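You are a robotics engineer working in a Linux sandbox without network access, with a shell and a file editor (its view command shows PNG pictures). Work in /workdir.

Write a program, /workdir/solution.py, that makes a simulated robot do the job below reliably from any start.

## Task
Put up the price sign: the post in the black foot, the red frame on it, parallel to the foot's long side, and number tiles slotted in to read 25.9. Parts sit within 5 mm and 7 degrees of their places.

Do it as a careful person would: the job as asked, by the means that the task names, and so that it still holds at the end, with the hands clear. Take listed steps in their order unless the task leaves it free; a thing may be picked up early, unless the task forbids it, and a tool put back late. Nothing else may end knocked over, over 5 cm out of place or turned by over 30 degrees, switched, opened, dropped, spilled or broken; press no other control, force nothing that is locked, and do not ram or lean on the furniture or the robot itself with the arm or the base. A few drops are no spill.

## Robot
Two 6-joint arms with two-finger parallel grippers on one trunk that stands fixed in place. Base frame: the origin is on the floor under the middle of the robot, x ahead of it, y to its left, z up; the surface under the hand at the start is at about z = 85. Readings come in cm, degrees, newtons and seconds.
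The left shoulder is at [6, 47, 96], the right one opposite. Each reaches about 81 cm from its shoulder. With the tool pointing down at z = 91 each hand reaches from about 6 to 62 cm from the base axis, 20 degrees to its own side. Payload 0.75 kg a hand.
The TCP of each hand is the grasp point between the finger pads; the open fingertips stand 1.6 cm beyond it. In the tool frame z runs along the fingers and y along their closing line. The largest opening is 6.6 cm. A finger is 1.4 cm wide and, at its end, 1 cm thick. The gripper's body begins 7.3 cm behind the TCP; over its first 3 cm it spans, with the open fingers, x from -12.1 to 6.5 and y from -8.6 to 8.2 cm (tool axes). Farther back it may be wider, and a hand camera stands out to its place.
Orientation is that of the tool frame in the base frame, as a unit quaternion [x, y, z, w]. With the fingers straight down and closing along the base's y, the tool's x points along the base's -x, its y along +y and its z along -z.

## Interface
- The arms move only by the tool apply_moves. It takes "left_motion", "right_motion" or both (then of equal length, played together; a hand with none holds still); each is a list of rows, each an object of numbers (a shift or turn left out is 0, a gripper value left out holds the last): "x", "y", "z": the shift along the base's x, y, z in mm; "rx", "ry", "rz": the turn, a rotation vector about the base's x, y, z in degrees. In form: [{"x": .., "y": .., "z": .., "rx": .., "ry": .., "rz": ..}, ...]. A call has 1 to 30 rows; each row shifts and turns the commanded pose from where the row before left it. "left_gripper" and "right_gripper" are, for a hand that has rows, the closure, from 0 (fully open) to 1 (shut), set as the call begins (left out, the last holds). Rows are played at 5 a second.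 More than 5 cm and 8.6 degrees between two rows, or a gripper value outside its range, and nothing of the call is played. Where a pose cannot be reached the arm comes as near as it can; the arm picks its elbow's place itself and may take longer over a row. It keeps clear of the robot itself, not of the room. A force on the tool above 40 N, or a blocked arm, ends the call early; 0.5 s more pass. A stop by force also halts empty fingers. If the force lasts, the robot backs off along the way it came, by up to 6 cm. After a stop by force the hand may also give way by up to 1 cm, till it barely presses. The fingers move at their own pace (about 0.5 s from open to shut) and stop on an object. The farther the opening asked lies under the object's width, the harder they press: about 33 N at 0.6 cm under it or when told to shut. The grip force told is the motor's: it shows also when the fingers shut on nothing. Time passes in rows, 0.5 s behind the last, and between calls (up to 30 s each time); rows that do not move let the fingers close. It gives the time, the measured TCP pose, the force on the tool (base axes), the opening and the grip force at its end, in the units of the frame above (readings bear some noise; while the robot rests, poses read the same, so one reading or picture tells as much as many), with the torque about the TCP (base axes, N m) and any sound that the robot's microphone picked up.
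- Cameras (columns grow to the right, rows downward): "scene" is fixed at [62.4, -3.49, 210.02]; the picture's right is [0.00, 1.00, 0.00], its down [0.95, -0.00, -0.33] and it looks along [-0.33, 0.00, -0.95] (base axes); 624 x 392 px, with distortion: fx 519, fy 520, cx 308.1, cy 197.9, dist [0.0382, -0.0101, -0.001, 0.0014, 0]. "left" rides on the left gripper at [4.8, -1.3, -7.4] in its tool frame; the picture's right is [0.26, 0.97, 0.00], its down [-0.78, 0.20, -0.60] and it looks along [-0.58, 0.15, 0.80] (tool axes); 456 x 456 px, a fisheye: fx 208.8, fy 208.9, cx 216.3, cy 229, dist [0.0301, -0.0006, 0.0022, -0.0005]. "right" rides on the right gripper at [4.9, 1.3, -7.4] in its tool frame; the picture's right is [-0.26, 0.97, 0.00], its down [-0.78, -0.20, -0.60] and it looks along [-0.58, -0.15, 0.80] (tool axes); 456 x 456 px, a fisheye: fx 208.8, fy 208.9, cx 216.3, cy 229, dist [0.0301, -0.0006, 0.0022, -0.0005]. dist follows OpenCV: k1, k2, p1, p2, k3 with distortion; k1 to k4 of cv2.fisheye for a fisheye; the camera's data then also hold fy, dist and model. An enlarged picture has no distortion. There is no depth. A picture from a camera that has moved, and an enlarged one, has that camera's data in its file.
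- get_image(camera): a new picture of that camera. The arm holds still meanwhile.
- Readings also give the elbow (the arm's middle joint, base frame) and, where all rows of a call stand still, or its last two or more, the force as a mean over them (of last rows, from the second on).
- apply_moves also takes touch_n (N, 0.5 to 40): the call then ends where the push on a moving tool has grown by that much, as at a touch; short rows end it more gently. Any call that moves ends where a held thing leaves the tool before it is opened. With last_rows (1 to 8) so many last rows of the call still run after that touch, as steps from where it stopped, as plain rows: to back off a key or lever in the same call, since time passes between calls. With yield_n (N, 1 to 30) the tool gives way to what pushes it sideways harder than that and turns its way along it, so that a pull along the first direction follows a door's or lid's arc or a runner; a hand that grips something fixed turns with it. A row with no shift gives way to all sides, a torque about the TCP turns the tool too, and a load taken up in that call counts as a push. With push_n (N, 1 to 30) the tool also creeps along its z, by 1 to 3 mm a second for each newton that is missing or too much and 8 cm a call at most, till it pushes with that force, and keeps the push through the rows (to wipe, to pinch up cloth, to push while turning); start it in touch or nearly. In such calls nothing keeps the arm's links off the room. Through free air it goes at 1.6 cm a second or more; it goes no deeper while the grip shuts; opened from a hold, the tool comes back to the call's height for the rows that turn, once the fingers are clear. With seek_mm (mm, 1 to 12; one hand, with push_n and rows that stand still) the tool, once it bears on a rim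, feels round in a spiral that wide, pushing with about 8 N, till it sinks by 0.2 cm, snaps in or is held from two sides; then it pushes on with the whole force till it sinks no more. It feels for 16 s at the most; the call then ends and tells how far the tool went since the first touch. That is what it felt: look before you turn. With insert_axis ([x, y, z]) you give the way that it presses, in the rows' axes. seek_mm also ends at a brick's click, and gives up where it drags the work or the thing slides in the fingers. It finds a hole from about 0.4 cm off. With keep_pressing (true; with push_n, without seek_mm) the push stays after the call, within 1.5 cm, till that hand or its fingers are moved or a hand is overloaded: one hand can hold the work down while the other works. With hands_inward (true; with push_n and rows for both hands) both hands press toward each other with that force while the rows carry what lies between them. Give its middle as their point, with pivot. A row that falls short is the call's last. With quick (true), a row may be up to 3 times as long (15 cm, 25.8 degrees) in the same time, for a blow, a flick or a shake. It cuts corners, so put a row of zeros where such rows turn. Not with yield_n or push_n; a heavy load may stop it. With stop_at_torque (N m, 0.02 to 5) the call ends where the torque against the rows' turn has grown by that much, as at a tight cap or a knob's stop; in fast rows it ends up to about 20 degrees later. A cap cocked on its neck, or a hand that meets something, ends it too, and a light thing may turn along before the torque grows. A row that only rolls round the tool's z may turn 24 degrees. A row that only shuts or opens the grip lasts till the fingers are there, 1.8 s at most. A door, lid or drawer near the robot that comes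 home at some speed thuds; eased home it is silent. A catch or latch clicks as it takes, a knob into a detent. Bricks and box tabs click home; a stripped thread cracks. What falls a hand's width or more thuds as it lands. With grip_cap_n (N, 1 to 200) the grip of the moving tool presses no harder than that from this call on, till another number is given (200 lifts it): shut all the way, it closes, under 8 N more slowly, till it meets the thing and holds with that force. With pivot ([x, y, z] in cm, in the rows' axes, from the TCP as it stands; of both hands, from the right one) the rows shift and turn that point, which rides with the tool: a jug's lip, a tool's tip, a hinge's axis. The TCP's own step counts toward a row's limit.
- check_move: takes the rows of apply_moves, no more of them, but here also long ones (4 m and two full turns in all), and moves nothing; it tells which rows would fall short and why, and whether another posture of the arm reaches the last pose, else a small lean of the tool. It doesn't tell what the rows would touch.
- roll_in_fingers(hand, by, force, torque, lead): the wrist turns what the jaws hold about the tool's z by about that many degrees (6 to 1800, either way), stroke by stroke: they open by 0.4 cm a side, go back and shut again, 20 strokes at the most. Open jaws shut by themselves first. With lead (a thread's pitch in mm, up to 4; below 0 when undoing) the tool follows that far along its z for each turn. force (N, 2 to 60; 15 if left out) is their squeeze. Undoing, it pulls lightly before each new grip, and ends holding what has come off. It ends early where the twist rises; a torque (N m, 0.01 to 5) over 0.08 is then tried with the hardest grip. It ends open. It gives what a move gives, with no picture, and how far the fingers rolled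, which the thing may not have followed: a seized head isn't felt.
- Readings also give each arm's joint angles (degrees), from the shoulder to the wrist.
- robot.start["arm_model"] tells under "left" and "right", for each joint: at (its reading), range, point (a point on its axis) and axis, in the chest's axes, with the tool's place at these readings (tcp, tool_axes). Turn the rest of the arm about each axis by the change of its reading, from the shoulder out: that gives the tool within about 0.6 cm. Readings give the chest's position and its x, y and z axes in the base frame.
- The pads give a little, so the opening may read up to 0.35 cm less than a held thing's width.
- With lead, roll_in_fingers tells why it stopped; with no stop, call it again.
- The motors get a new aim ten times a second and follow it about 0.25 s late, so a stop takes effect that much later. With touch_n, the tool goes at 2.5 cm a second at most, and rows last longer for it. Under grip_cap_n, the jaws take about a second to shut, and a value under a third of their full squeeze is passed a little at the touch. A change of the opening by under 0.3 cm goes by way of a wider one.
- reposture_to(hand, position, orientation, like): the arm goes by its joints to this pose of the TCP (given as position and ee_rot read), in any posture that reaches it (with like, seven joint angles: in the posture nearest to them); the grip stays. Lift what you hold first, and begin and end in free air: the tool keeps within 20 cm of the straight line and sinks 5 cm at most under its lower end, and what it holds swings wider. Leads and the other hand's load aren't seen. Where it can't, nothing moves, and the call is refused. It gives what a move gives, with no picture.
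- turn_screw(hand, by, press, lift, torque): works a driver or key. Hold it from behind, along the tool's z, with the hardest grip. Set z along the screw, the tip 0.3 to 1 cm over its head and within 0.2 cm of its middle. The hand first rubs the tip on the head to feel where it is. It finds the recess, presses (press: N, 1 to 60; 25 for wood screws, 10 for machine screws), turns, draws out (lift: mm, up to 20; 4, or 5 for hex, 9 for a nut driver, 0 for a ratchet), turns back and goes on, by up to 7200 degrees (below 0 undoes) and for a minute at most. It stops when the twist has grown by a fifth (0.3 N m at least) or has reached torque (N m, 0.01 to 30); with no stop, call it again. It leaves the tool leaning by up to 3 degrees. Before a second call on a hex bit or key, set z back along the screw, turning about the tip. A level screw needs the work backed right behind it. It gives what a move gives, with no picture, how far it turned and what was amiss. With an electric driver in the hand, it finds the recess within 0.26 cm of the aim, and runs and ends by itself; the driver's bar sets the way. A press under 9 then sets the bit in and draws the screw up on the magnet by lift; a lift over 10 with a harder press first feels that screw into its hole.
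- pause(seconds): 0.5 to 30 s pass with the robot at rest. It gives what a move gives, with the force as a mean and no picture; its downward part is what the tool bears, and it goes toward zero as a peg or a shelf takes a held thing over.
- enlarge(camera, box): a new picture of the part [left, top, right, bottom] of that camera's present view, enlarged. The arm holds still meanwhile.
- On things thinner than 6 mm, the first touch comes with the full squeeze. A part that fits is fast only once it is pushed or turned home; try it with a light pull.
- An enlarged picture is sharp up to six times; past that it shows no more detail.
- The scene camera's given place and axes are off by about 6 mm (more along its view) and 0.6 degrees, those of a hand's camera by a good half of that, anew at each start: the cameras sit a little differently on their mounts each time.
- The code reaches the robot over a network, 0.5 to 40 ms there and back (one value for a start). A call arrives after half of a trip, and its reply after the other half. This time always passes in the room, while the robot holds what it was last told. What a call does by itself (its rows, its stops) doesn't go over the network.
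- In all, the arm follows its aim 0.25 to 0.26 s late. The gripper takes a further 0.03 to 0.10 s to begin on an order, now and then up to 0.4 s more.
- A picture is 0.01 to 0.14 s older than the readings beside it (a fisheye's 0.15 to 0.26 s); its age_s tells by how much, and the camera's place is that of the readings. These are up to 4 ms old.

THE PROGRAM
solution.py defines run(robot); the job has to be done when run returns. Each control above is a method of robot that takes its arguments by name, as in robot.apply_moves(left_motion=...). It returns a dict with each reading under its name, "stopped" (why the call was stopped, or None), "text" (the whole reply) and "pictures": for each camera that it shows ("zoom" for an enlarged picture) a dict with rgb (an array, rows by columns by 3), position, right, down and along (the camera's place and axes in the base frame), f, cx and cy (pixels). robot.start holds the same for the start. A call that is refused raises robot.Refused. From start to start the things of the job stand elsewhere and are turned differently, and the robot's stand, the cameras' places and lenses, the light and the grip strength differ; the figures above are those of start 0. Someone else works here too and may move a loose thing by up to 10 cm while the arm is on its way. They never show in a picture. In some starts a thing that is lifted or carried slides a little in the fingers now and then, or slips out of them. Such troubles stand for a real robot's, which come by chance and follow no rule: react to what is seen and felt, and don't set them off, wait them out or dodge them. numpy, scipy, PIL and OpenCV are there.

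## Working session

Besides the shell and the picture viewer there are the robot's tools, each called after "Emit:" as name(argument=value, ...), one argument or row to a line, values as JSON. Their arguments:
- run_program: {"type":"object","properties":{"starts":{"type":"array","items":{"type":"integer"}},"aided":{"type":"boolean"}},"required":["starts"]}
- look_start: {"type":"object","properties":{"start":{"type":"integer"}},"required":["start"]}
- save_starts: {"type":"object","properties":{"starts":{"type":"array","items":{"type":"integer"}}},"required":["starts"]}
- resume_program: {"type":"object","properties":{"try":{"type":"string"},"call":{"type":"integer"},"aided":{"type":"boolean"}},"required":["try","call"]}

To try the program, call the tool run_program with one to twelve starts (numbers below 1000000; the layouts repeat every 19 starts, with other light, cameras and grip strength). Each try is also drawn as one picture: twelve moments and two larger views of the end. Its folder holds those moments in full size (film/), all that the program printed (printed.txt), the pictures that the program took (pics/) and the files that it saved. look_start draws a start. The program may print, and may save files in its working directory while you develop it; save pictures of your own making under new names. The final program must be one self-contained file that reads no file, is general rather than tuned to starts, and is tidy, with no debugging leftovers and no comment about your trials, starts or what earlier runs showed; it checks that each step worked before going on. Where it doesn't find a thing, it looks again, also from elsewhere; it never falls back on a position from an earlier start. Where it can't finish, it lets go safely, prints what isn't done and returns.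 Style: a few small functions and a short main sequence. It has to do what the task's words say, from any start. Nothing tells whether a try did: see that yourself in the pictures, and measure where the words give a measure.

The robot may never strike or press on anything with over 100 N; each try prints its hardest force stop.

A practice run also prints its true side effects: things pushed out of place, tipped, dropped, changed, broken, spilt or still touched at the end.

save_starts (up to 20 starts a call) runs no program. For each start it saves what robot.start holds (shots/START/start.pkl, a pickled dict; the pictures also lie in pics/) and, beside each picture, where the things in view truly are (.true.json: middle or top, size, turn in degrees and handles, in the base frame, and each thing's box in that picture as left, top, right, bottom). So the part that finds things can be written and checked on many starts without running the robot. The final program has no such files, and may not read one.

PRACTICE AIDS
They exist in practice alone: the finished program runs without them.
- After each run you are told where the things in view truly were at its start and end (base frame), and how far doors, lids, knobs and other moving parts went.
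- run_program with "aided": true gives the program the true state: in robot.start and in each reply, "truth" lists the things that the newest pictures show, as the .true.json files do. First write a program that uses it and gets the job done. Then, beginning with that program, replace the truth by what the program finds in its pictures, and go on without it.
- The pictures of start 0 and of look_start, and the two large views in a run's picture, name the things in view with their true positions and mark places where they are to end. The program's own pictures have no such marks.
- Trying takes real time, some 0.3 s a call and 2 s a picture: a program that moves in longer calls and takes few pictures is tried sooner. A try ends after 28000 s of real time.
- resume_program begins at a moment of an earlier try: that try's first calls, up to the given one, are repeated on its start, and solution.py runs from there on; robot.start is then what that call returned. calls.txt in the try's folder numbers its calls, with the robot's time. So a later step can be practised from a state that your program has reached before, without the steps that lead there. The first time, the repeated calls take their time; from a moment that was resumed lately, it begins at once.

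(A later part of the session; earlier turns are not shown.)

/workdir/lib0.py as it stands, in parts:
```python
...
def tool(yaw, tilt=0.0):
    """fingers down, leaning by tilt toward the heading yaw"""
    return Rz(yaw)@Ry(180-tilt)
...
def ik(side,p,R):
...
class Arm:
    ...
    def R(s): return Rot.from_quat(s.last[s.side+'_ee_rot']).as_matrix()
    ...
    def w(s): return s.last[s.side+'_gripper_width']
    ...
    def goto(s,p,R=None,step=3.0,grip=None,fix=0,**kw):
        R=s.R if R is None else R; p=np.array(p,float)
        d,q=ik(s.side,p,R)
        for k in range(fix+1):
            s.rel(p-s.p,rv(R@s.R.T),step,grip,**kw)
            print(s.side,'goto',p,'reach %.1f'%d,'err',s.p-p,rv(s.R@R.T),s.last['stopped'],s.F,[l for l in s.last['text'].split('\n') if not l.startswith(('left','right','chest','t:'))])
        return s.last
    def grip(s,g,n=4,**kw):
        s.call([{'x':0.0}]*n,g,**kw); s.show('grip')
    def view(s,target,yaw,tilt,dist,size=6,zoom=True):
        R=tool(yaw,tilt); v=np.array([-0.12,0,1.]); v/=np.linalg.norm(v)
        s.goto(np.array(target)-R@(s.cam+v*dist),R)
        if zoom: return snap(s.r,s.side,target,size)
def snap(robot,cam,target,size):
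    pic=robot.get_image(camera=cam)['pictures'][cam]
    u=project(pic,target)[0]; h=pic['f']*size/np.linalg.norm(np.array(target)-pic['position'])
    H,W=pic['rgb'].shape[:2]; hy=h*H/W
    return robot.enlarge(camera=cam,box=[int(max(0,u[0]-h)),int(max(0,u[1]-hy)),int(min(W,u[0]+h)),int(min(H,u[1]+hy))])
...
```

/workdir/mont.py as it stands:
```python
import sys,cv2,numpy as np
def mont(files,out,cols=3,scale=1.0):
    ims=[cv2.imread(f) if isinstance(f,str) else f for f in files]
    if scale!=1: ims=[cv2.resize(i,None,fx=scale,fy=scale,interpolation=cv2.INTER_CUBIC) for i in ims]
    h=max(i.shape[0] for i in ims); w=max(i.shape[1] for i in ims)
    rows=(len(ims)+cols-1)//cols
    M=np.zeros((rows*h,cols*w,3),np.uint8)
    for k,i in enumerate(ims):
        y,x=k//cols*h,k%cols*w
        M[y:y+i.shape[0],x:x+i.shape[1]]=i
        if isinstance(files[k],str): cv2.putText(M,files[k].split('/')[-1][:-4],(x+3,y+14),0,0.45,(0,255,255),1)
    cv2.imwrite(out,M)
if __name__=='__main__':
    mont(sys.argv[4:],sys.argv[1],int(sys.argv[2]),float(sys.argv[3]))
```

```bash
cd /workdir; cat > an2.py <<'EOF'
from lib0 import *
import sys
for run in sys.argv[1:]:
    log=pickle.load(open(f'runs/{run}/log.pkl','rb'))
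    segs=[log[:57],log[57:114],log[115:]]
    for s in segs:
        qc=np.array([ik(e['side'],e['cp'],e['cR'])[1] for e in s]); q=np.array([ik(e['side'],e['p'],e['R'])[1] for e in s])
        off=(qc-q)[1:]; dq=np.diff(q,axis=0); b=[];sd=[];c=[]
        for j in range(6):
            up=off[dq[:,j]>0.25,j]; dn=off[dq[:,j]<-0.25,j]
            b.append((up.mean()-dn.mean())/2); sd.append((up.std()+dn.std())/2); c.append((up.mean()+dn.mean())/2)
        print(run,s[0]['side'],'band',np.array(b),'sd',np.array(sd),'mid',np.array(c))
EOF
python3 an2.py 006_start0 006_start4 006_start17
```

```text
006_start0 right band [0.35 0.42 0.46 0.27 0.11 0.4 ] sd [0.12 0.14 0.22 0.16 0.22 0.24] mid [ 0.72 -0.89  1.23 -0.21 -2.86 -0.25]
006_start0 right band [0.28 0.66 0.54 0.19 0.14 0.44] sd [0.12 0.16 0.19 0.28 0.17 0.35] mid [ 0.7  -0.92  0.98 -1.29 -2.35  0.87]
006_start0 left band [0.24 0.62 0.51 0.22 0.14 0.25] sd [0.1  0.18 0.28 0.16 0.2  0.17] mid [ 0.45 -0.86  0.34 -1.17 -1.29  0.79]
006_start4 right band [0.3  0.46 0.41 0.21 0.03 0.26] sd [0.12 0.11 0.17 0.14 0.25 0.17] mid [ 0.4  -1.1   1.07 -0.24 -2.3  -0.27]
006_start4 right band [0.27 0.58 0.4  0.19 0.12 0.27] sd [0.11 0.2  0.26 0.27 0.16 0.36] mid [ 0.57 -1.21  0.98 -1.22 -2.03  0.75]
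006_start4 left band [0.23 0.66 0.43 0.17 0.14 0.25] sd [0.11 0.19 0.2  0.22 0.19 0.26] mid [ 0.54 -0.76  0.45 -1.24 -1.79  0.77]
006_start17 right band [0.17 0.44 0.53 0.2  0.09 0.21] sd [0.12 0.18 0.17 0.13 0.16 0.16] mid [ 0.44 -1.03  0.93 -0.32 -2.18 -0.19]
006_start17 right band [0.2  0.61 0.58 0.31 0.14 0.33] sd [0.12 0.18 0.31 0.27 0.24 0.27] mid [ 0.49 -1.17  0.68 -1.22 -1.59  0.72]
006_start17 left band [0.16 0.63 0.46 0.13 0.1  0.29] sd [0.08 0.18 0.22 0.17 0.2  0.19] mid [ 0.67 -1.06  0.64 -1.47 -1.77  1.07]
```

```bash
cd /workdir; cat > explore5.py <<'EOF'
def run(robot):
    L=Arm(robot,'left'); R=Arm(robot,'right')
    L.goto([28,35,112],tool(0))
    R.goto([36,-8,104],tool(0,0),fix=1)
    robot.get_image(camera='right')
    robot.enlarge(camera='right',box=[120,110,320,310])
    robot.enlarge(camera='right',box=[110,160,190,240])
    robot.enlarge(camera='right',box=[250,130,330,210])
    tgt=np.array([36,-8,107.])
    L.view(tgt,-90,80,30,9)
    snap(robot,'left',tgt-[0,0,3],4)
    for h,t in ((90,0),(45,0),(-45,0),(135,0)):
        R.goto([36,-8,104],tool(h,t),fix=1)
        snap(robot,'left',tgt+[0,0,2],12)
        snap(robot,'left',tgt-[0,0,2],5)
    R.goto([36,-8,104],tool(90,0),fix=1)
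    R.grip(1)
    snap(robot,'left',tgt+[0,0,2],12)
    snap(robot,'left',tgt-[0,0,2],5)
    robot.get_image(camera='right')
    robot.enlarge(camera='right',box=[120,110,320,310])
    R.goto([36,-8,106],tool(0,45),fix=1)
    snap(robot,'left',tgt+[-3,0,5],17)
    pickle.dump(R.last,open('last.pkl','wb'))
EOF
cat lib0.py explore5.py > solution.py
```

```text
(no output)
```

Emit:
run_program(
  starts=[0],
  aided=true,
)

```text
start 0: the program ran to its end; ended at 29 s after 49 calls; force stops 0; side effects: none; picture: runs/007_start0/film.png
truly, at the start (base frame, cm): sign foot middle [33.4, 2.4, 86.9], turned 90.0 degrees; sign post middle [31.7, -12.1, 91.1], turned -72.0 degrees; price frame middle [36.3, 19.0, 88.8], turned 3.0 degrees; number two tile middle [34.5, -30.1, 88.9], turned -72.0 degrees; number five tile middle [36.0, -16.6, 88.9], turned -72.0 degrees; number nine tile middle [39.8, -28.4, 88.9], turned -72.0 degrees; number eight tile middle [30.7, -18.3, 88.9], turned -72.0 degrees; number one tile middle [32.6, -24.2, 88.9], turned -72.0 degrees; number four tile middle [37.9, -22.5, 88.9], turned -72.0 degrees; tile holder middle [34.7, -21.5, 86.2], turned -72.0 degrees; power switch middle [52.7, 20.5, 90.0], turned to 10.0 degrees (shut -10.0, open 10.0); clear key middle [57.5, 18.0, 89.9], slid to -0.0 (shut 0.0, open 0.3); print key middle [57.5, 23.0, 89.9], slid to -0.0 (shut 0.0, open 0.3); price station middle [66.5, 11.5, 95.7], turned -90.0 degrees; left bench drawer middle [42.2, -21.2, 69.1], slid to 0.0 (shut 0.0, open 38.0); right-foot cream plush mule middle [67.0, -17.6, 88.8], turned -87.0 degrees
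truly, at the end (base frame, cm): sign foot middle [33.4, 2.4, 86.9], turned 90.0 degrees; sign post middle [31.7, -12.1, 91.1], turned -72.0 degrees; price frame middle [36.3, 19.0, 88.8], turned 3.0 degrees; number two tile middle [34.5, -30.1, 88.9], turned -72.0 degrees; number five tile middle [36.0, -16.6, 88.9], turned -72.0 degrees; number nine tile middle [39.8, -28.4, 88.9], turned -72.0 degrees; number eight tile middle [30.7, -18.3, 88.9], turned -72.0 degrees; number four tile middle [37.9, -22.5, 88.9], turned -72.0 degrees; number one tile middle [32.6, -24.2, 88.9], turned -72.0 degrees; tile holder middle [34.7, -21.5, 86.2], turned -72.0 degrees; power switch middle [52.7, 20.5, 90.0], turned to 10.0 degrees (shut -10.0, open 10.0); clear key middle [57.5, 18.0, 89.9], slid to -0.0 (shut 0.0, open 0.3); print key middle [57.5, 23.0, 89.9], slid to -0.0 (shut 0.0, open 0.3); right-foot cream plush mule middle [67.0, -17.6, 88.8], turned -87.0 degrees; price station middle [66.5, 11.5, 95.7], turned -90.0 degrees; left-foot cream plush mule middle [67.0, -30.0, 88.7], turned -93.0 degrees
truly, parts that move: power switch turns from -10 (shut) to 10 (open) degrees: 10 at the start, 10 to 10 on the way, 10 at the end; clear key slides from 0 (shut) to 3 (open) mm: -0 at the start, -0 to -0 on the way, -0 at the end; print key slides from 0 (shut) to 3 (open) mm: -0 at the start, -0 to -0 on the way, -0 at the end; left bench drawer slides from 0 (shut) to 380 (open) mm: 0 at the start, 0 to 0 on the way, 0 at the end
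left goto [ 28.  35. 112.] reach 43.9 err [ 0.34 -0.21  0.37] [-0.23 -0.11 -0.  ] None [ 4.7 -3.6  4.9] []
right goto [ 36.  -8. 104.] reach 56.6 err [-0.24 -0.21  0.11] [ 0.11  0.23 -0.34] None [ -8.8 -11.7  -5.1] []
right goto [ 36.  -8. 104.] reach 56.6 err [ 0.04  0.19 -0.03] [0.11 0.11 0.  ] None [ -9.2 -11.   -5.6] []
left goto [ 37.3   13.82 112.14] reach 39.3 err [-0.25  0.55 -0.86] [ 0.49  1.35 -0.28] None [-5.7  3.1 -1.5] []
right goto [ 36.  -8. 104.] reach 56.6 err [-0.09 -0.08 -0.11] [-0.16  2.11  0.32] None [-7.9 -9.2 -3.8] []
right goto [ 36.  -8. 104.] reach 56.6 err [ 0.55 -0.03 -0.6 ] [-0.08  0.41  0.  ] None [8.4 9.8 3.7] []
right goto [ 36.  -8. 104.] reach 56.6 err [-0.1  -0.13 -0.15] [-2.08 -0.37  0.18] None [-1.9 -5.1 -5.6] []
right goto [ 36.  -8. 104.] reach 56.6 err [-0.18  0.53  0.  ] [-0.02 -0.26  0.43] None [ 9.8 13.9  5. ] []
right goto [ 36.  -8. 104.] reach 56.6 err [-0.03 -0.53  0.82] [-2.5  -0.95 -0.18] None [ -9.1 -11.5  -5.6] []
right goto [ 36.  -8. 104.] reach 56.6 err [-0.11  0.39 -0.12] [-0.13 -0.32 -0.03] None [6.2 8.5 4.1] []
right goto [ 36.  -8. 104.] reach 56.6 err [ 0.05 -0.21 -0.06] [ -1.79   1.17 102.79] None [-7.2 -9.9 -6.6] []
right goto [ 36.  -8. 104.] reach 56.6 err [ 0.07 -0.17 -0.06] [ -1.67   1.12 102.53] None [-3.1 -3.1 -2. ] []
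right goto [ 36.  -8. 104.] reach 56.6 err [ 0.19 -0.29 -0.04] [ -1.3    1.95 147.37] None [-5.5 -6.4 -3.1] []
right goto [ 36.  -8. 104.] reach 56.6 err [ 0.24 -0.31 -0.04] [ -1.41   1.84 147.22] None [-2.2 -1.3 -0.4] []
right grip t 24.3 p [ 36.39  -8.24 104.1 ] F [2.5 5.2 4.1] w 0.02 25.9 None []
right goto [ 36.  -8. 106.] reach 48.5 err [ 0.36 -0.01 -0.65] [-0.86  2.18 -1.22] None [4.6 9.3 1.5] []
right goto [ 36.  -8. 106.] reach 48.5 err [0.   0.03 0.05] [-0.67  0.08  0.72] None [ 4.9 10.5  2.4] []
```

```bash
cd /workdir; P=runs/007_start0/pics; Z=($(ls $P/*zoom.png)); echo ${#Z[@]}; python3 - <<'EOF'
import glob,cv2,numpy as np
from mont import mont
Z=sorted(glob.glob('/workdir/runs/007_start0/pics/*zoom.png'))
def g(f):
    i=(255*(cv2.imread(f)/255.)**0.55).astype(np.uint8); cv2.putText(i,f[-12:-4],(3,14),0,.45,(0,255,255)); return i
mont([g(Z[k]) for k in (0,1,2,3,4,5,6,7,8,15,16,9)],'tmp/a.png',4)
EOF
```

```text
17
```

View /workdir/tmp/a.png

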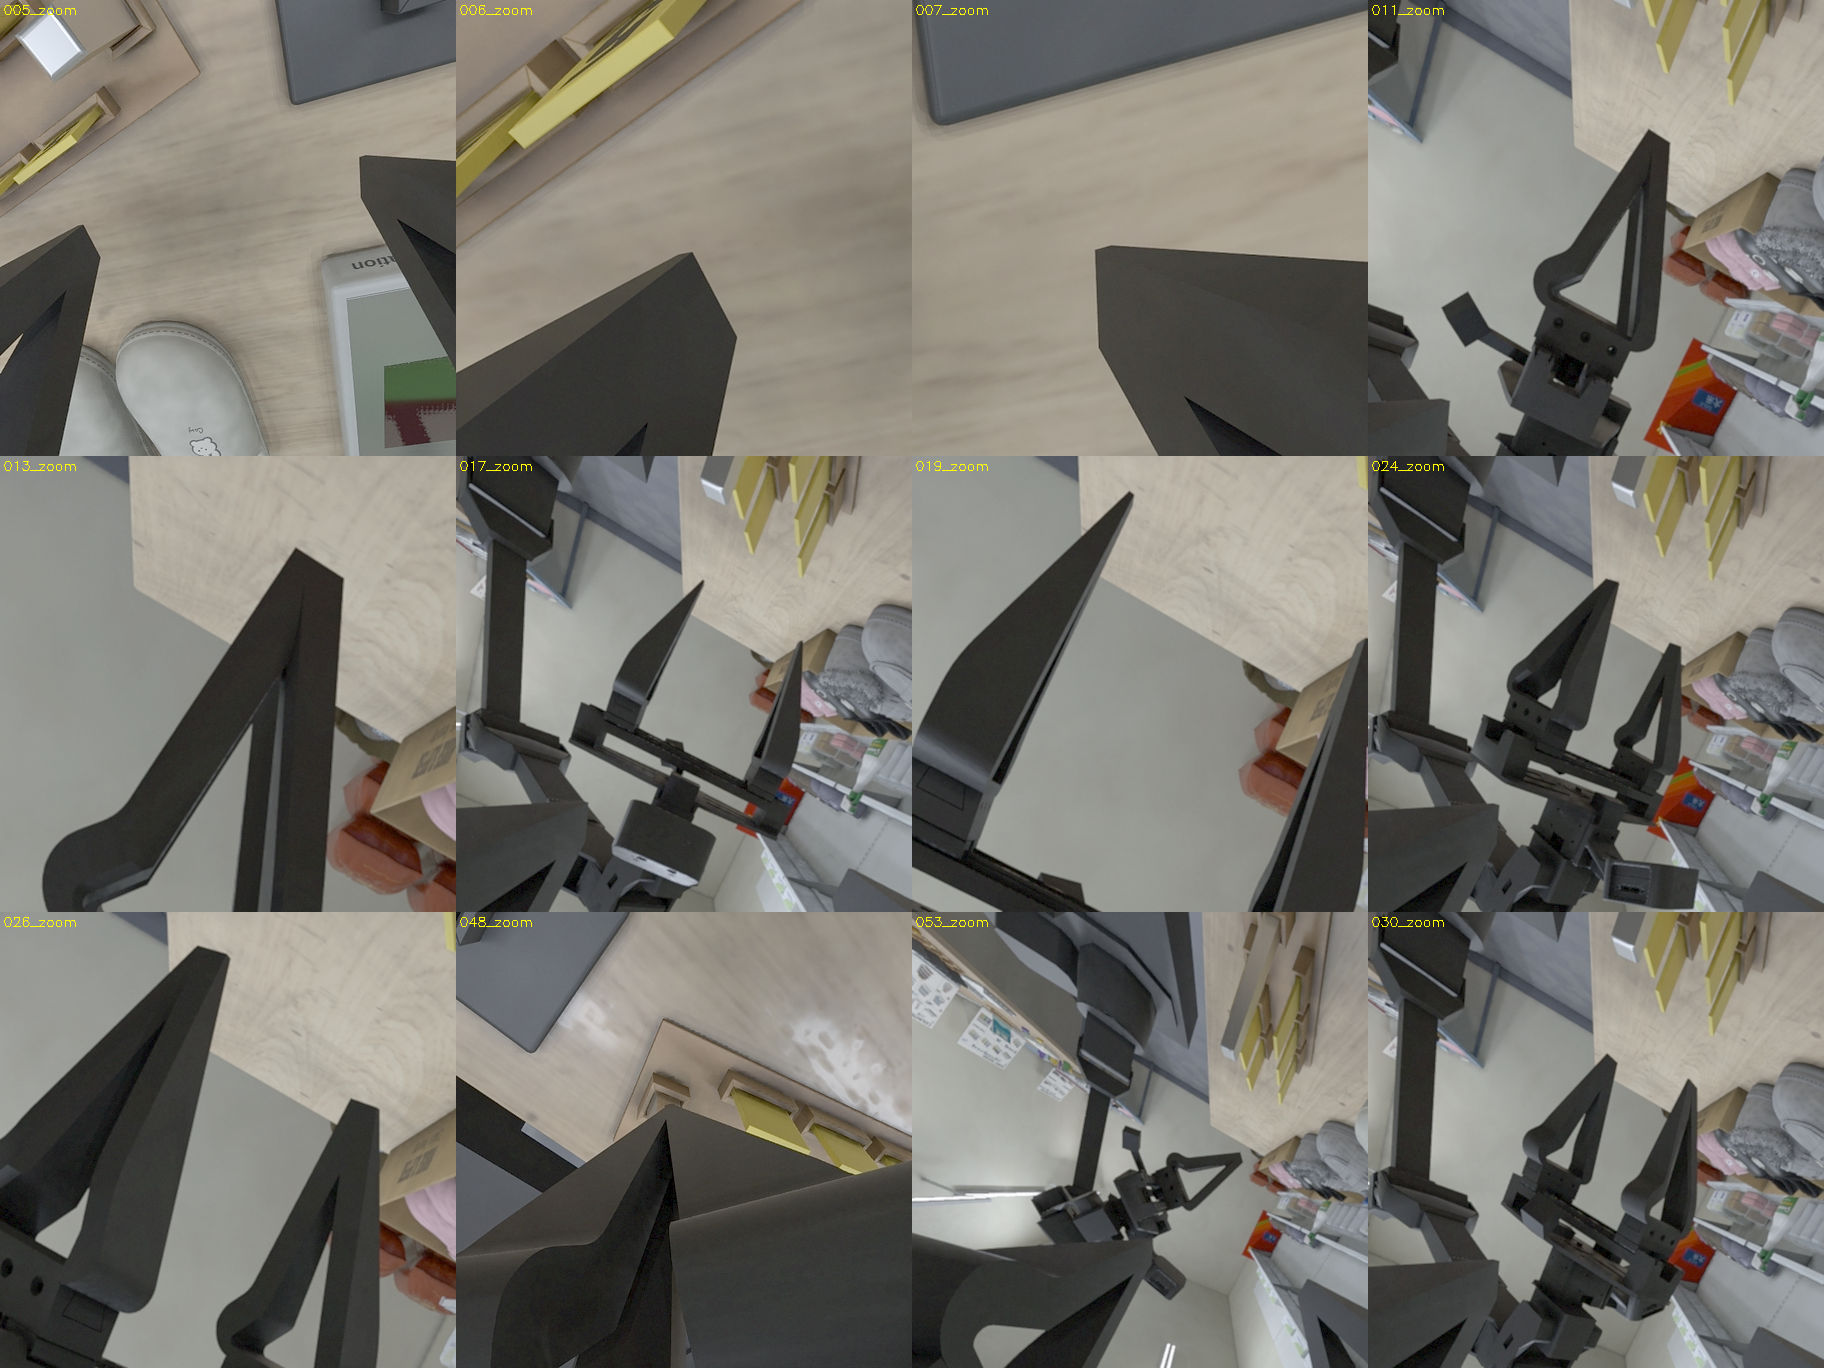

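```bash
cd /workdir; mkdir -p src; cat > src/a_geometry.py <<'EOF'
import itertools

import cv2
import numpy as np
from scipy.spatial import ConvexHull
from scipy.spatial.transform import Rotation


# ---------------------------------------------------------------- poses (4 x 4 matrices, cm and degrees)

def shift(x=0.0, y=0.0, z=0.0):
    pose = np.eye(4)
    pose[:3, 3] = x, y, z
    return pose


def turn(x=0.0, y=0.0, z=0.0):
    """The pose of a rotation vector."""
    pose = np.eye(4)
    pose[:3, :3] = cv2.Rodrigues(np.radians([x, y, z]))[0]
    return pose


def from_vector(vector):
    return shift(*vector[:3]) @ turn(*vector[3:])


def to_vector(pose):
    return np.r_[pose[:3, 3], Rotation.from_matrix(pose[:3, :3]).as_rotvec(degrees=True)]


def inverse(pose):
    return np.linalg.inv(pose)


def apply(pose, points):
    return np.asarray(points, float) @ pose[:3, :3].T + pose[:3, 3]


def wrap(angle):
    return (angle + 180.0) % 360.0 - 180.0


def bearing(vector):
    return np.degrees(np.arctan2(vector[1], vector[0]))


def yaw_of(pose):
    return bearing(pose[:3, 0])


def unit(vectors):
    return vectors / (np.linalg.norm(vectors, axis=-1, keepdims=True) + 1e-12)


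# ---------------------------------------------------------------- shapes

class Shape:
    """A union of convex solids, with its faces' planes and with points along its edges."""

    def __init__(self, solids, colour):
        self.colour = np.array(colour, float)
        self.solids = [np.array(corners, float) for corners in solids]
        self.corners = np.vstack(self.solids)
        self.planes = np.tile([0.0, 0.0, 1.0, -1e3], (len(solids), 12, 1))
        samples, first = [], 0
        for index, corners in enumerate(self.solids):
            planes = ConvexHull(corners).equations
            planes = planes[np.unique(planes.round(4) + 0.0, axis=0, return_index=True)[1]]
            self.planes[index, :len(planes)] = planes
            on = np.abs(corners @ planes[:, :3].T + planes[:, 3]) < 1e-3
            for a, b in itertools.combinations(range(len(corners)), 2):
                length = np.linalg.norm(corners[a] - corners[b])
                if (on[a] & on[b]).sum() >= 2 and length > 0.05:
                    count = int(np.ceil(length / 0.15))
                    samples += [(first + a, first + b, (k + 0.5) / count) for k in range(count)]
            first += len(corners)
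        self.a, self.b, self.share = (np.array(column) for column in zip(*samples))
        span = self.corners[self.b] - self.corners[self.a]
        self.points = self.corners[self.a] + self.share[:, None] * span
        self.tangents = unit(span)


def block(x, y, z, bevel=(0, 0, 0, 0), rise=0.0):
    """A box over the ranges x, y, z; over the last rise its four sides lean in by bevel."""
    corners = list(itertools.product(x, y, (z[0], z[1] - rise)))
    if rise:
        corners += itertools.product((x[0] + bevel[0], x[1] - bevel[1]), (y[0] + bevel[2], y[1] - bevel[3]), [z[1]])
    return corners


def socket(x, y, inner, outer, z, mouth, rise):
    """Four walls round a hole at x, y (half sizes inner and outer) that widens by mouth over the last rise."""
    rings = [(inner, z[0]), (outer, z[0]), (inner, z[1] - rise), (np.add(inner, mouth), z[1]), (outer, z[1])]
    signs = [(1, 1), (-1, 1), (-1, -1), (1, -1), (1, 1)]
    return [[(x + sx * half[0], y + sy * half[1], height) for half, height in rings for sx, sy in signs[k:k + 2]]
            for k in range(4)]


class Body:
    """A shape (or a bare frame of reference) that rides on its parent."""

    def __init__(self, name, shape=None, parent=None, pose=None):
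        self.name, self.shape, self.parent = name, shape, parent
        self.pose = np.eye(4) if pose is None else pose

    @property
    def world(self):
        return self.pose if self.parent is None else self.parent.world @ self.pose

    def ride_on(self, parent):
        self.pose = self.world if parent is None else inverse(parent.world) @ self.world
        self.parent = parent

    def rides_on(self, bodies):
        return self in bodies or (self.parent is not None and self.parent.rides_on(bodies))
EOF
cat > src/c_vision.py <<'EOF'


# ---------------------------------------------------------------- fitting shapes to pictures

class Picture:
    """A picture with its lens; camera is the Body whose axes are the picture's right, down and along."""

    def __init__(self, data, camera):
        self.data, self.camera = data, camera
        self.rgb = np.asarray(data["rgb"])
        self.size = np.array(self.rgb.shape[1::-1])
        self.focal = np.array([data["f"], data.get("fy", data["f"])])
        self.centre = np.array([data["cx"], data["cy"]])

    def project(self, points):
        """Pixels of points that are given in the camera's axes."""
        model, k = self.data.get("model"), self.data.get("dist")
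        if model == "fisheye":
            angle = np.arctan2(np.hypot(points[:, 0], points[:, 1]), points[:, 2])
            flat = unit(points[:, :2]) * (angle * np.polyval([*k[::-1], 1], angle ** 2))[:, None]
        else:
            flat = points[:, :2] / np.maximum(points[:, 2:], 1e-3)
            if model == "radial":
                r2 = np.minimum((flat ** 2).sum(axis=1, keepdims=True), 2.0)
                skew = np.array([k[3], k[2]])
                flat = flat * (np.polyval([k[4], k[1], k[0], 1], r2) + 2 * (flat @ skew)[:, None]) + r2 * skew
        return flat * self.focal + self.centre

    def pixels(self, world_points):
        return self.project(apply(inverse(self.camera.world), np.atleast_2d(world_points)))

    def shows(self, pixels, margin=2):
        inside = ((pixels > margin) & (pixels < self.size - 1 - margin)).all(axis=1)
        if self.data.get("model") == "fisheye":
            inside &= np.linalg.norm(pixels - self.centre, axis=1) < 1.08 * self.focal[0] - margin
        return inside

    def shades(self, pixels, blur=0.0):
        """The logarithm of the colour at an array (rows, columns, 2) of pixels."""
        image = self.rgb.astype(np.float32)
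        image = cv2.GaussianBlur(image, (0, 0), blur) if blur > 0.5 else image
        pixels = pixels.astype(np.float32)
        return np.log(8 + cv2.remap(image, pixels[..., 0], pixels[..., 1], cv2.INTER_LINEAR,
                                    borderMode=cv2.BORDER_REPLICATE))


def cast(camera, bodies, rays):
    """Distance, body number (-1 for none) and face normal where rays from the camera first hit."""
    depth, which, normal = np.full(len(rays), np.inf), np.full(len(rays), -1), np.zeros((len(rays), 3))
    for number, body in enumerate(bodies):
        seen_from = inverse(body.world) @ camera.world
        eye, local = seen_from[:3, 3], rays @ seen_from[:3, :3].T
        for corners, planes in zip(body.shape.solids, body.shape.planes):
            middle = corners.mean(axis=0)
            near = np.flatnonzero(((middle - eye) ** 2).sum() - (local @ (middle - eye)) ** 2
                                  < ((corners - middle) ** 2).sum(axis=1).max())
            slope = local[near] @ planes[:, :3].T + 1e-12
            reach = -(planes[:, :3] @ eye + planes[:, 3]) / slope
            entries = np.where(slope < 0, reach, -np.inf)
            entry = entries.max(axis=1)
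            hit = (entry > 0) & (entry < np.where(slope > 0, reach, np.inf).min(axis=1)) & (entry < depth[near])
            depth[near[hit]], which[near[hit]] = entry[hit], number
            normal[near[hit]] = planes[entries[hit].argmax(axis=1), :3]
    return depth, which, normal


class Edges:
    """The edge points of some bodies that a picture should show, given all bodies that may hide them."""

    def __init__(self, picture, bodies, hiding):
        self.picture, self.bodies = picture, bodies
        view = inverse(picture.camera.world)
        parts = [self.candidates(number, view @ body.world) for number, body in enumerate(bodies)]
        owner, index, points, tangents = (np.concatenate(column) for column in zip(*parts))
        across = unit(np.cross(points, tangents))
        distance = np.linalg.norm(points, axis=1)
        rays, aside = unit(points), across * 0.7 / picture.focal[0]
        everything = bodies + [body for body in hiding if body not in bodies]
        depth, which, normal = (np.split(column, 3) for column in
                                cast(picture.camera, everything, unit(np.vstack([rays, rays - aside, rays + aside]))))
        crease = (normal[1] * normal[2]).sum(axis=1) < 0.95
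        gap = np.abs(np.minimum(depth[1], 1e3) - np.minimum(depth[2], 1e3)) > 0.5
        keep = ((depth[0] > distance - 0.03) & ((which[1] == owner) | (which[2] == owner))
                & ((which[1] != which[2]) | crease | gap))
        colours = np.array([body.shape.colour for body in everything] + [np.zeros(3)])
        self.owner, self.index = owner[keep], index[keep]
        self.contrast = (colours[which[2]] - colours[which[1]])[keep]
        self.outline = (which[1] != which[2])[keep]
        points, tangents, across = points[keep], tangents[keep], across[keep]
        self.start = picture.project(points)
        self.along = unit(picture.project(points + 0.01 * tangents) - self.start)
        self.normal = self.along[:, ::-1] * [-1, 1]
        self.normal *= np.sign(((picture.project(points + 0.01 * across) - self.start) * self.normal)
                               .sum(axis=1, keepdims=True))

    def candidates(self, number, pose):
        """A body's edge points within the picture, thinned to about one in six pixels of each edge."""
        shape = self.bodies[number].shape
        points = apply(pose, shape.points)
        pixels = self.picture.project(points)
        index = np.flatnonzero(self.picture.shows(pixels) & (points[:, 2] > 1))
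        cell = (pixels[index] // 6) @ [1, 200] + 4e4 * (shape.a[index] * 1e3 + shape.b[index])
        index = index[np.unique(cell, return_index=True)[1]]
        return np.full(len(index), number), index, points[index], shape.tangents[index] @ pose[:3, :3].T

    def offsets(self):
        """How far the edges have moved along their normals since they were sampled, in pixels."""
        view, points = inverse(self.picture.camera.world), np.zeros((len(self.owner), 3))
        for number, body in enumerate(self.bodies):
            own = self.owner == number
            points[own] = apply(view @ body.world, body.shape.points[self.index[own]])
        return ((self.picture.project(points) - self.start) * self.normal).sum(axis=1)

    def evidence(self, step):
        """For each point, how much the picture looks like its edge at the offsets step * STEPS, 0 to 1."""
        if not len(self.owner):
            return np.zeros((0, len(STEPS)))
        reach = step * np.arange(STEPS[0] - 2, STEPS[-1] + 3)
        line = self.start[:, None] + reach[:, None] * self.normal[:, None]
        shades = np.mean([self.picture.shades(line + k * self.along[:, None], 0.6 * step) for k in (-2, 0, 2)], axis=0)
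        change = (shades[:, 4:] + shades[:, 3:-1] - shades[:, 1:-3] - shades[:, :-4]) / 2
        known = np.abs(self.contrast).sum(axis=1) > 0
        signed = np.maximum((change * self.contrast[:, None]).sum(axis=2), 0)
        plain = np.linalg.norm(change, axis=2) * np.where(self.outline | (step < 1), 1.0, 0.3)[:, None]
        strength = np.where(known[:, None], signed, plain)
        visible = self.picture.shows(line[:, 2:-2].reshape(-1, 2), step).reshape(strength.shape)
        return visible * strength / (strength + 0.25)


STEPS = np.arange(-16, 17)


def nearest_peaks(evidence, expected, width):
    """The place (in steps) and strength of each row's best peak near its expected place."""
    inner = evidence[:, 1:-1]
    peak = (inner > evidence[:, :-2]) & (inner >= evidence[:, 2:])
    best = 1 + (peak * inner ** 2 * np.exp(-0.5 * ((STEPS[1:-1] - expected[:, None]) / width) ** 2)).argmax(axis=1)
    rows = np.arange(len(best))
    before, top, after = (evidence[rows, best + k] for k in (-1, 0, 1))
    fraction = np.clip(0.5 * (after - before) / (2 * top - before - after + 1e-9), -0.5, 0.5)
    return STEPS[best] + fraction, top * peak[rows, best - 1]


def best_guess(evidence, slopes, trials=3000):
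    """The change (in units of the priors) that lays most edges on evidence, by narrowing random search."""
    random, centre = np.random.default_rng(0), np.zeros(slopes.shape[1])
    rows = random.permutation(len(slopes))[:400]
    table = np.pad(evidence[rows] ** 2, ((0, 0), (1, 1)))
    for spread in (1.3, 0.5, 0.2):
        guesses = np.vstack([centre, centre + spread * random.normal(size=(trials, len(centre)))])
        columns = np.clip(np.rint(guesses @ slopes[rows].T).astype(int) - STEPS[0] + 1, 0, table.shape[1] - 1)
        score = table[np.arange(len(rows)), columns].mean(axis=1) - 0.002 * (guesses ** 2).sum(axis=1)
        centre = guesses[score.argmax()]
    return centre


def fit(pictures, bodies, free, hiding=(), search=True):
    """Move the free bodies till the edges of the given bodies lie on those in the pictures.

    free maps a body to the uncertainty of its pose: six spreads in its own axes, 0 for what is fixed.
    """
    anchors = {body: body.pose for body in free}
    spreads = np.concatenate([free[body] for body in free]).astype(float)
    active = np.flatnonzero(spreads)

    def place(state):
        vector = np.zeros(len(spreads))
        vector[active] = state * spreads[active]
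        for body, part in zip(free, vector.reshape(-1, 6)):
            body.pose = anchors[body] @ from_vector(part)

    state, step = np.zeros(len(active)), None
    for level in range(6):
        edges = [Edges(picture, bodies, hiding) for picture in pictures]
        slopes = []
        for nudge in 0.01 * np.eye(len(active)):
            place(state + nudge)
            slopes.append(np.concatenate([edge.offsets() for edge in edges]) / 0.01)
        slopes = np.array(slopes).T
        if len(slopes) < 10:
            break
        last = step is not None and step <= 0.5
        if step is None:
            step = np.clip(np.linalg.norm(slopes, axis=1).mean() / 5, 0.5, 9) if search else 0.7
        else:
            step = max(step / 2.5, 0.5)
        evidence, slopes = np.vstack([edge.evidence(step) for edge in edges]), slopes / step
        change = best_guess(evidence, slopes) if search and level == 0 else np.zeros(len(active))
        for width in (3.0, 2.5, 2.0, 2.0):
            expected = slopes @ change
            found, strength = nearest_peaks(evidence, expected, width)
            weight = 0.5 * strength ** 2 / (1 + ((found - expected) / (0.6 * width)) ** 2) ** 2
            change = np.linalg.solve((slopes.T * weight) @ slopes + np.eye(len(active)),
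                                     (slopes.T * weight) @ found - state)
        state = state + change
        place(state)
        if last:
            break
    place(state)


def agreement(pictures, body, hiding=()):
    """The share of a body's outline that the pictures show where it is thought to be."""
    hits = []
    for picture in pictures:
        edges = Edges(picture, [body], hiding)
        found, strength = nearest_peaks(edges.evidence(0.6), np.zeros(len(edges.owner)), 3.0)
        hits += list(((np.abs(found) < 2.5) & (strength > 0.2))[edges.outline])
    return sum(hits) / max(len(hits), 20)
EOF
cat > dev.py <<'EOF'
import json,glob,pickle,sys,time
for _f in ('a_geometry','c_vision'): exec(open(f'/workdir/src/{_f}.py').read())
np.set_printoptions(precision=2,suppress=True,linewidth=170)
from mont import mont
def loadpic(path):
    d=json.load(open(path+'.json')); d['rgb']=cv2.imread(path+'.png')[...,::-1].copy(); return d
def campose(d):
    T=np.eye(4); R=np.array([d['right'],d['down'],d['along']],float).T
    u,s,v=np.linalg.svd(R); T[:3,:3]=u@v; T[:3,3]=d['position']; return T
def overlay(pic,bodies,hiding=(),scale=2,gamma=0.6):
    im=(255*(pic.rgb[...,::-1]/255.)**gamma).astype(np.uint8)
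    im=cv2.resize(im,None,fx=scale,fy=scale,interpolation=cv2.INTER_CUBIC)
    e=Edges(pic,list(bodies),hiding)
    found,st=nearest_peaks(e.evidence(0.6),np.zeros(len(e.owner)),3.0)
    for p,f,s in zip(e.start,found,st):
        c=(0,255,0) if abs(f)<2.5 and s>0.2 else (255,0,255)
        cv2.circle(im,tuple(np.rint(((p+0.5)*scale-0.5)*16).astype(int)),14,c,-1,cv2.LINE_AA,4)
    return im
EOF
cat > calib.py <<'EOF'
from dev import *
def calibrate(pics,bodies,builders,params,psig,free,hiding=(),steps=(2,1.2,0.8,0.5,0.5,0.5,0.5),verbose=True):
    """builders: body -> function(params) -> solids"""
    keys=[k for k in params if psig.get(k,psig['*'])>0]; p0=dict(params)
    anchors={b:b.pose for b in free}; spreads=np.concatenate([free[b] for b in free]).astype(float); act=np.flatnonzero(spreads)
    def setall(x,rebuild):
        v=np.zeros(len(spreads)); v[act]=x[:len(act)]*spreads[act]
        for b,part in zip(free,v.reshape(-1,6)): b.pose=anchors[b]@from_vector(part)
        for k,val in zip(keys,x[len(act):]): params[k]=p0[k]+val*psig.get(k,psig['*'])
        done={}
        for b,f in builders.items():
            if rebuild:
                if f not in done: done[f]=Shape(f(params),b.shape.colour)
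                b.shape=done[f]
            else:
                s=b.shape; c=np.vstack([np.array(q,float) for q in f(params)]); s.points=c[s.a]+s.share[:,None]*(c[s.b]-c[s.a])
    x=np.zeros(len(act)+len(keys))
    for step in steps:
        setall(x,True)
        E=[Edges(p,bodies if not hasattr(p,'bodies') else p.bodies,hiding if not hasattr(p,'hiding') else p.hiding) for p in pics]
        J=[]
        for n in 0.01*np.eye(len(x)):
            setall(x+n,False); J.append(np.concatenate([e.offsets() for e in E])/0.01)
        J=np.array(J).T/step; ev=np.vstack([e.evidence(step) for e in E]); ch=np.zeros(len(x))
        for width in (4,3,2.5,2,2):
            ex=J@ch; f,s=nearest_peaks(ev,ex,width); w=0.5*s**2/(1+((f-ex)/(0.6*width))**2)**2
            H=(J.T*w)@J+np.eye(len(x)); ch=np.linalg.solve(H,(J.T*w)@f-x)
        x+=ch
        if verbose: print('step',step,'n',len(f),'inl %.2f'%np.mean((abs(f-ex)*step<1)&(s>0.15)),'rms %.2f'%(step*np.sqrt((w*(f-ex)**2).sum()/w.sum())))
    setall(x,True); sd=np.sqrt(np.diag(np.linalg.inv(H)))[len(act):]
    print(', '.join('%s=%.3f(%.3f)'%(k,params[k],s*psig.get(k,psig['*'])) for k,s in zip(keys,sd)))
EOF
cat > cal_frame.py <<'EOF'
from calib import *
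P=dict(L=8.8,by=1.2,bh=2.7,gb=0.28,bb=0.6,H=7.7,bcy=0.25,bcz=0.4,gf=-0.28,lf=-0.5,lh=7.25,lcy=0.15,lcz=0.2,rh=7.25,rc=0.13,rz=0.2,
       r0=-5.2,r1=-1.05,r2=-0.75,r3=3.35,r4=4.25,r5=8.4,l0=-4.9,l1=-1.35,l2=-0.45,l3=3.0,l4=4.6,l5=8.05)
def frame(p):
    L=p['L']; s=[block((-L,L),(-p['by'],p['by']),(0,p['bh'])),block((-L,L),(p['gb'],p['bb']),(p['bh'],p['H']),(0,0,p['bcy'],0),p['bcz'])]
    r=[-L]+[p['r%d'%k] for k in range(6)]+[L]; l=[-L]+[p['l%d'%k] for k in range(6)]+[L]
    for k in range(4):
        s.append(block(r[2*k:2*k+2],(p['gf'],p['gb']),(p['bh'],p['rh']),(p['rc']*(k>0),p['rc']*(k<3),0,0),p['rz']))
        s.append(block(l[2*k:2*k+2],(p['lf'],p['gf']),(p['bh'],p['lh']),(0,0,0,p['lcy']),p['lcz']))
    return s
RED=(1,-1,0)
fr=Body('frame',Shape(frame(P),RED),None,shift(36.3,19,85)@turn(z=3))
D='runs/004_start0/pics/'
groups=[['007','009','011'],['017','019','021','023'],['026','028','030','032'],['036'],['040'],['045']]
pics=[];free={};ims=[]
for g in groups:
    ds=[loadpic(D+n+'_zoom') for n in g]
    hand=Body('h',None,None,campose(ds[0])@shift(z=10)); ps=[Picture(d,Body('c',None,hand,inverse(hand.pose)@campose(d))) for d in ds]
    t=time.time(); fit(ps[:1],[fr],{hand:[1,1,1,3,3,3]}); fit(ps,[fr],{hand:[.3,.3,.3,1,1,1]})
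    print(g,to_vector(inverse(campose(ds[0])@shift(z=10))@hand.pose),[round(agreement([p],fr),2) for p in ps],time.time()-t)
    pics+=ps; free[hand]=[.3,.3,.3,1,1,1]
for n in ('007',):
    d=loadpic('runs/002_start0/pics/'+n+'_zoom'); hand=Body('h',None,None,campose(d)@shift(z=120)); p=Picture(d,Body('c',None,hand,shift(z=-120)))
    fit([p],[fr],{hand:[1,1,1,.5,.5,3]}); pics.append(p); free[hand]=[.3,.3,1,.5,.5,1]; print(agreement([p],fr))
calibrate(pics,[fr],{fr:frame},P,{'*':0.1,'L':0.02,'H':0.03},free,steps=(3,2,2,1.2,1.2,0.8,0.8,0.5,0.5,0.5))
mont([overlay(pics[k],[fr],scale=1.4) for k in (1,2,4,5,6,8)],'tmp/a.png',3)
mont([overlay(pics[k],[fr],scale=1.4) for k in (0,9,10,12,13)],'tmp/b.png',3)
EOF
python3 cal_frame.py
```

```text
['007', '009', '011'] [-0.69  0.05 -0.07  2.24  3.11 -1.15] [np.float64(0.76), np.float64(0.59), np.float64(0.85)] 1.7379722595214844
['017', '019', '021', '023'] [-0.14 -0.31 -0.18  1.82  5.46 -8.19] [np.float64(0.59), np.float64(0.51), np.float64(0.32), np.float64(0.24)] 1.4409961700439453
['026', '028', '030', '032'] [ 0.67  0.11 -0.46  1.39  3.02 -7.78] [np.float64(0.95), np.float64(0.6), np.float64(1.0), np.float64(0.72)] 1.2621777057647705
['036'] [ 0.43  0.72  0.29  5.62  4.24 -7.68] [np.float64(0.82)] 0.43697524070739746
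['040'] [ 0.75  0.57  0.02  0.61  6.83 -7.27] [np.float64(0.9)] 0.862382173538208
['045'] [ 0.24  0.35 -0.09  0.91  6.37 -5.95] [np.float64(0.38)] 0.8595011234283447
0.6455696202531646
step 3 n 8735 inl 0.33 rms 1.57
step 2 n 8287 inl 0.44 rms 1.02
step 2 n 8484 inl 0.46 rms 0.98
step 1.2 n 8917 inl 0.53 rms 0.62
step 1.2 n 9966 inl 0.54 rms 0.61
step 0.8 n 10950 inl 0.64 rms 0.45
step 0.8 n 10543 inl 0.65 rms 0.43
step 0.5 n 10157 inl 0.68 rms 0.30
step 0.5 n 22377 inl 0.68 rms 0.30
step 0.5 n 22561 inl 0.67 rms 0.30
L=8.797(0.015), by=1.164(0.003), bh=2.842(0.010), gb=0.243(0.003), bb=0.428(0.003), H=7.672(0.015), bcy=0.184(0.003), bcz=0.305(0.003), gf=-0.530(0.003), lf=-0.530(0.003), lh=7.398(0.015), lcy=-0.000(0.002), lcz=-0.000(0.002), rh=7.163(0.016), rc=0.011(0.007), rz=0.226(0.085), r0=-5.455(0.013), r1=-1.049(0.008), r2=-0.763(0.011), r3=3.264(0.013), r4=4.149(0.015), r5=8.430(0.018), l0=-5.045(0.009), l1=-1.550(0.005), l2=-0.613(0.004), l3=2.867(0.006), l4=4.541(0.008), l5=7.970(0.014)
```

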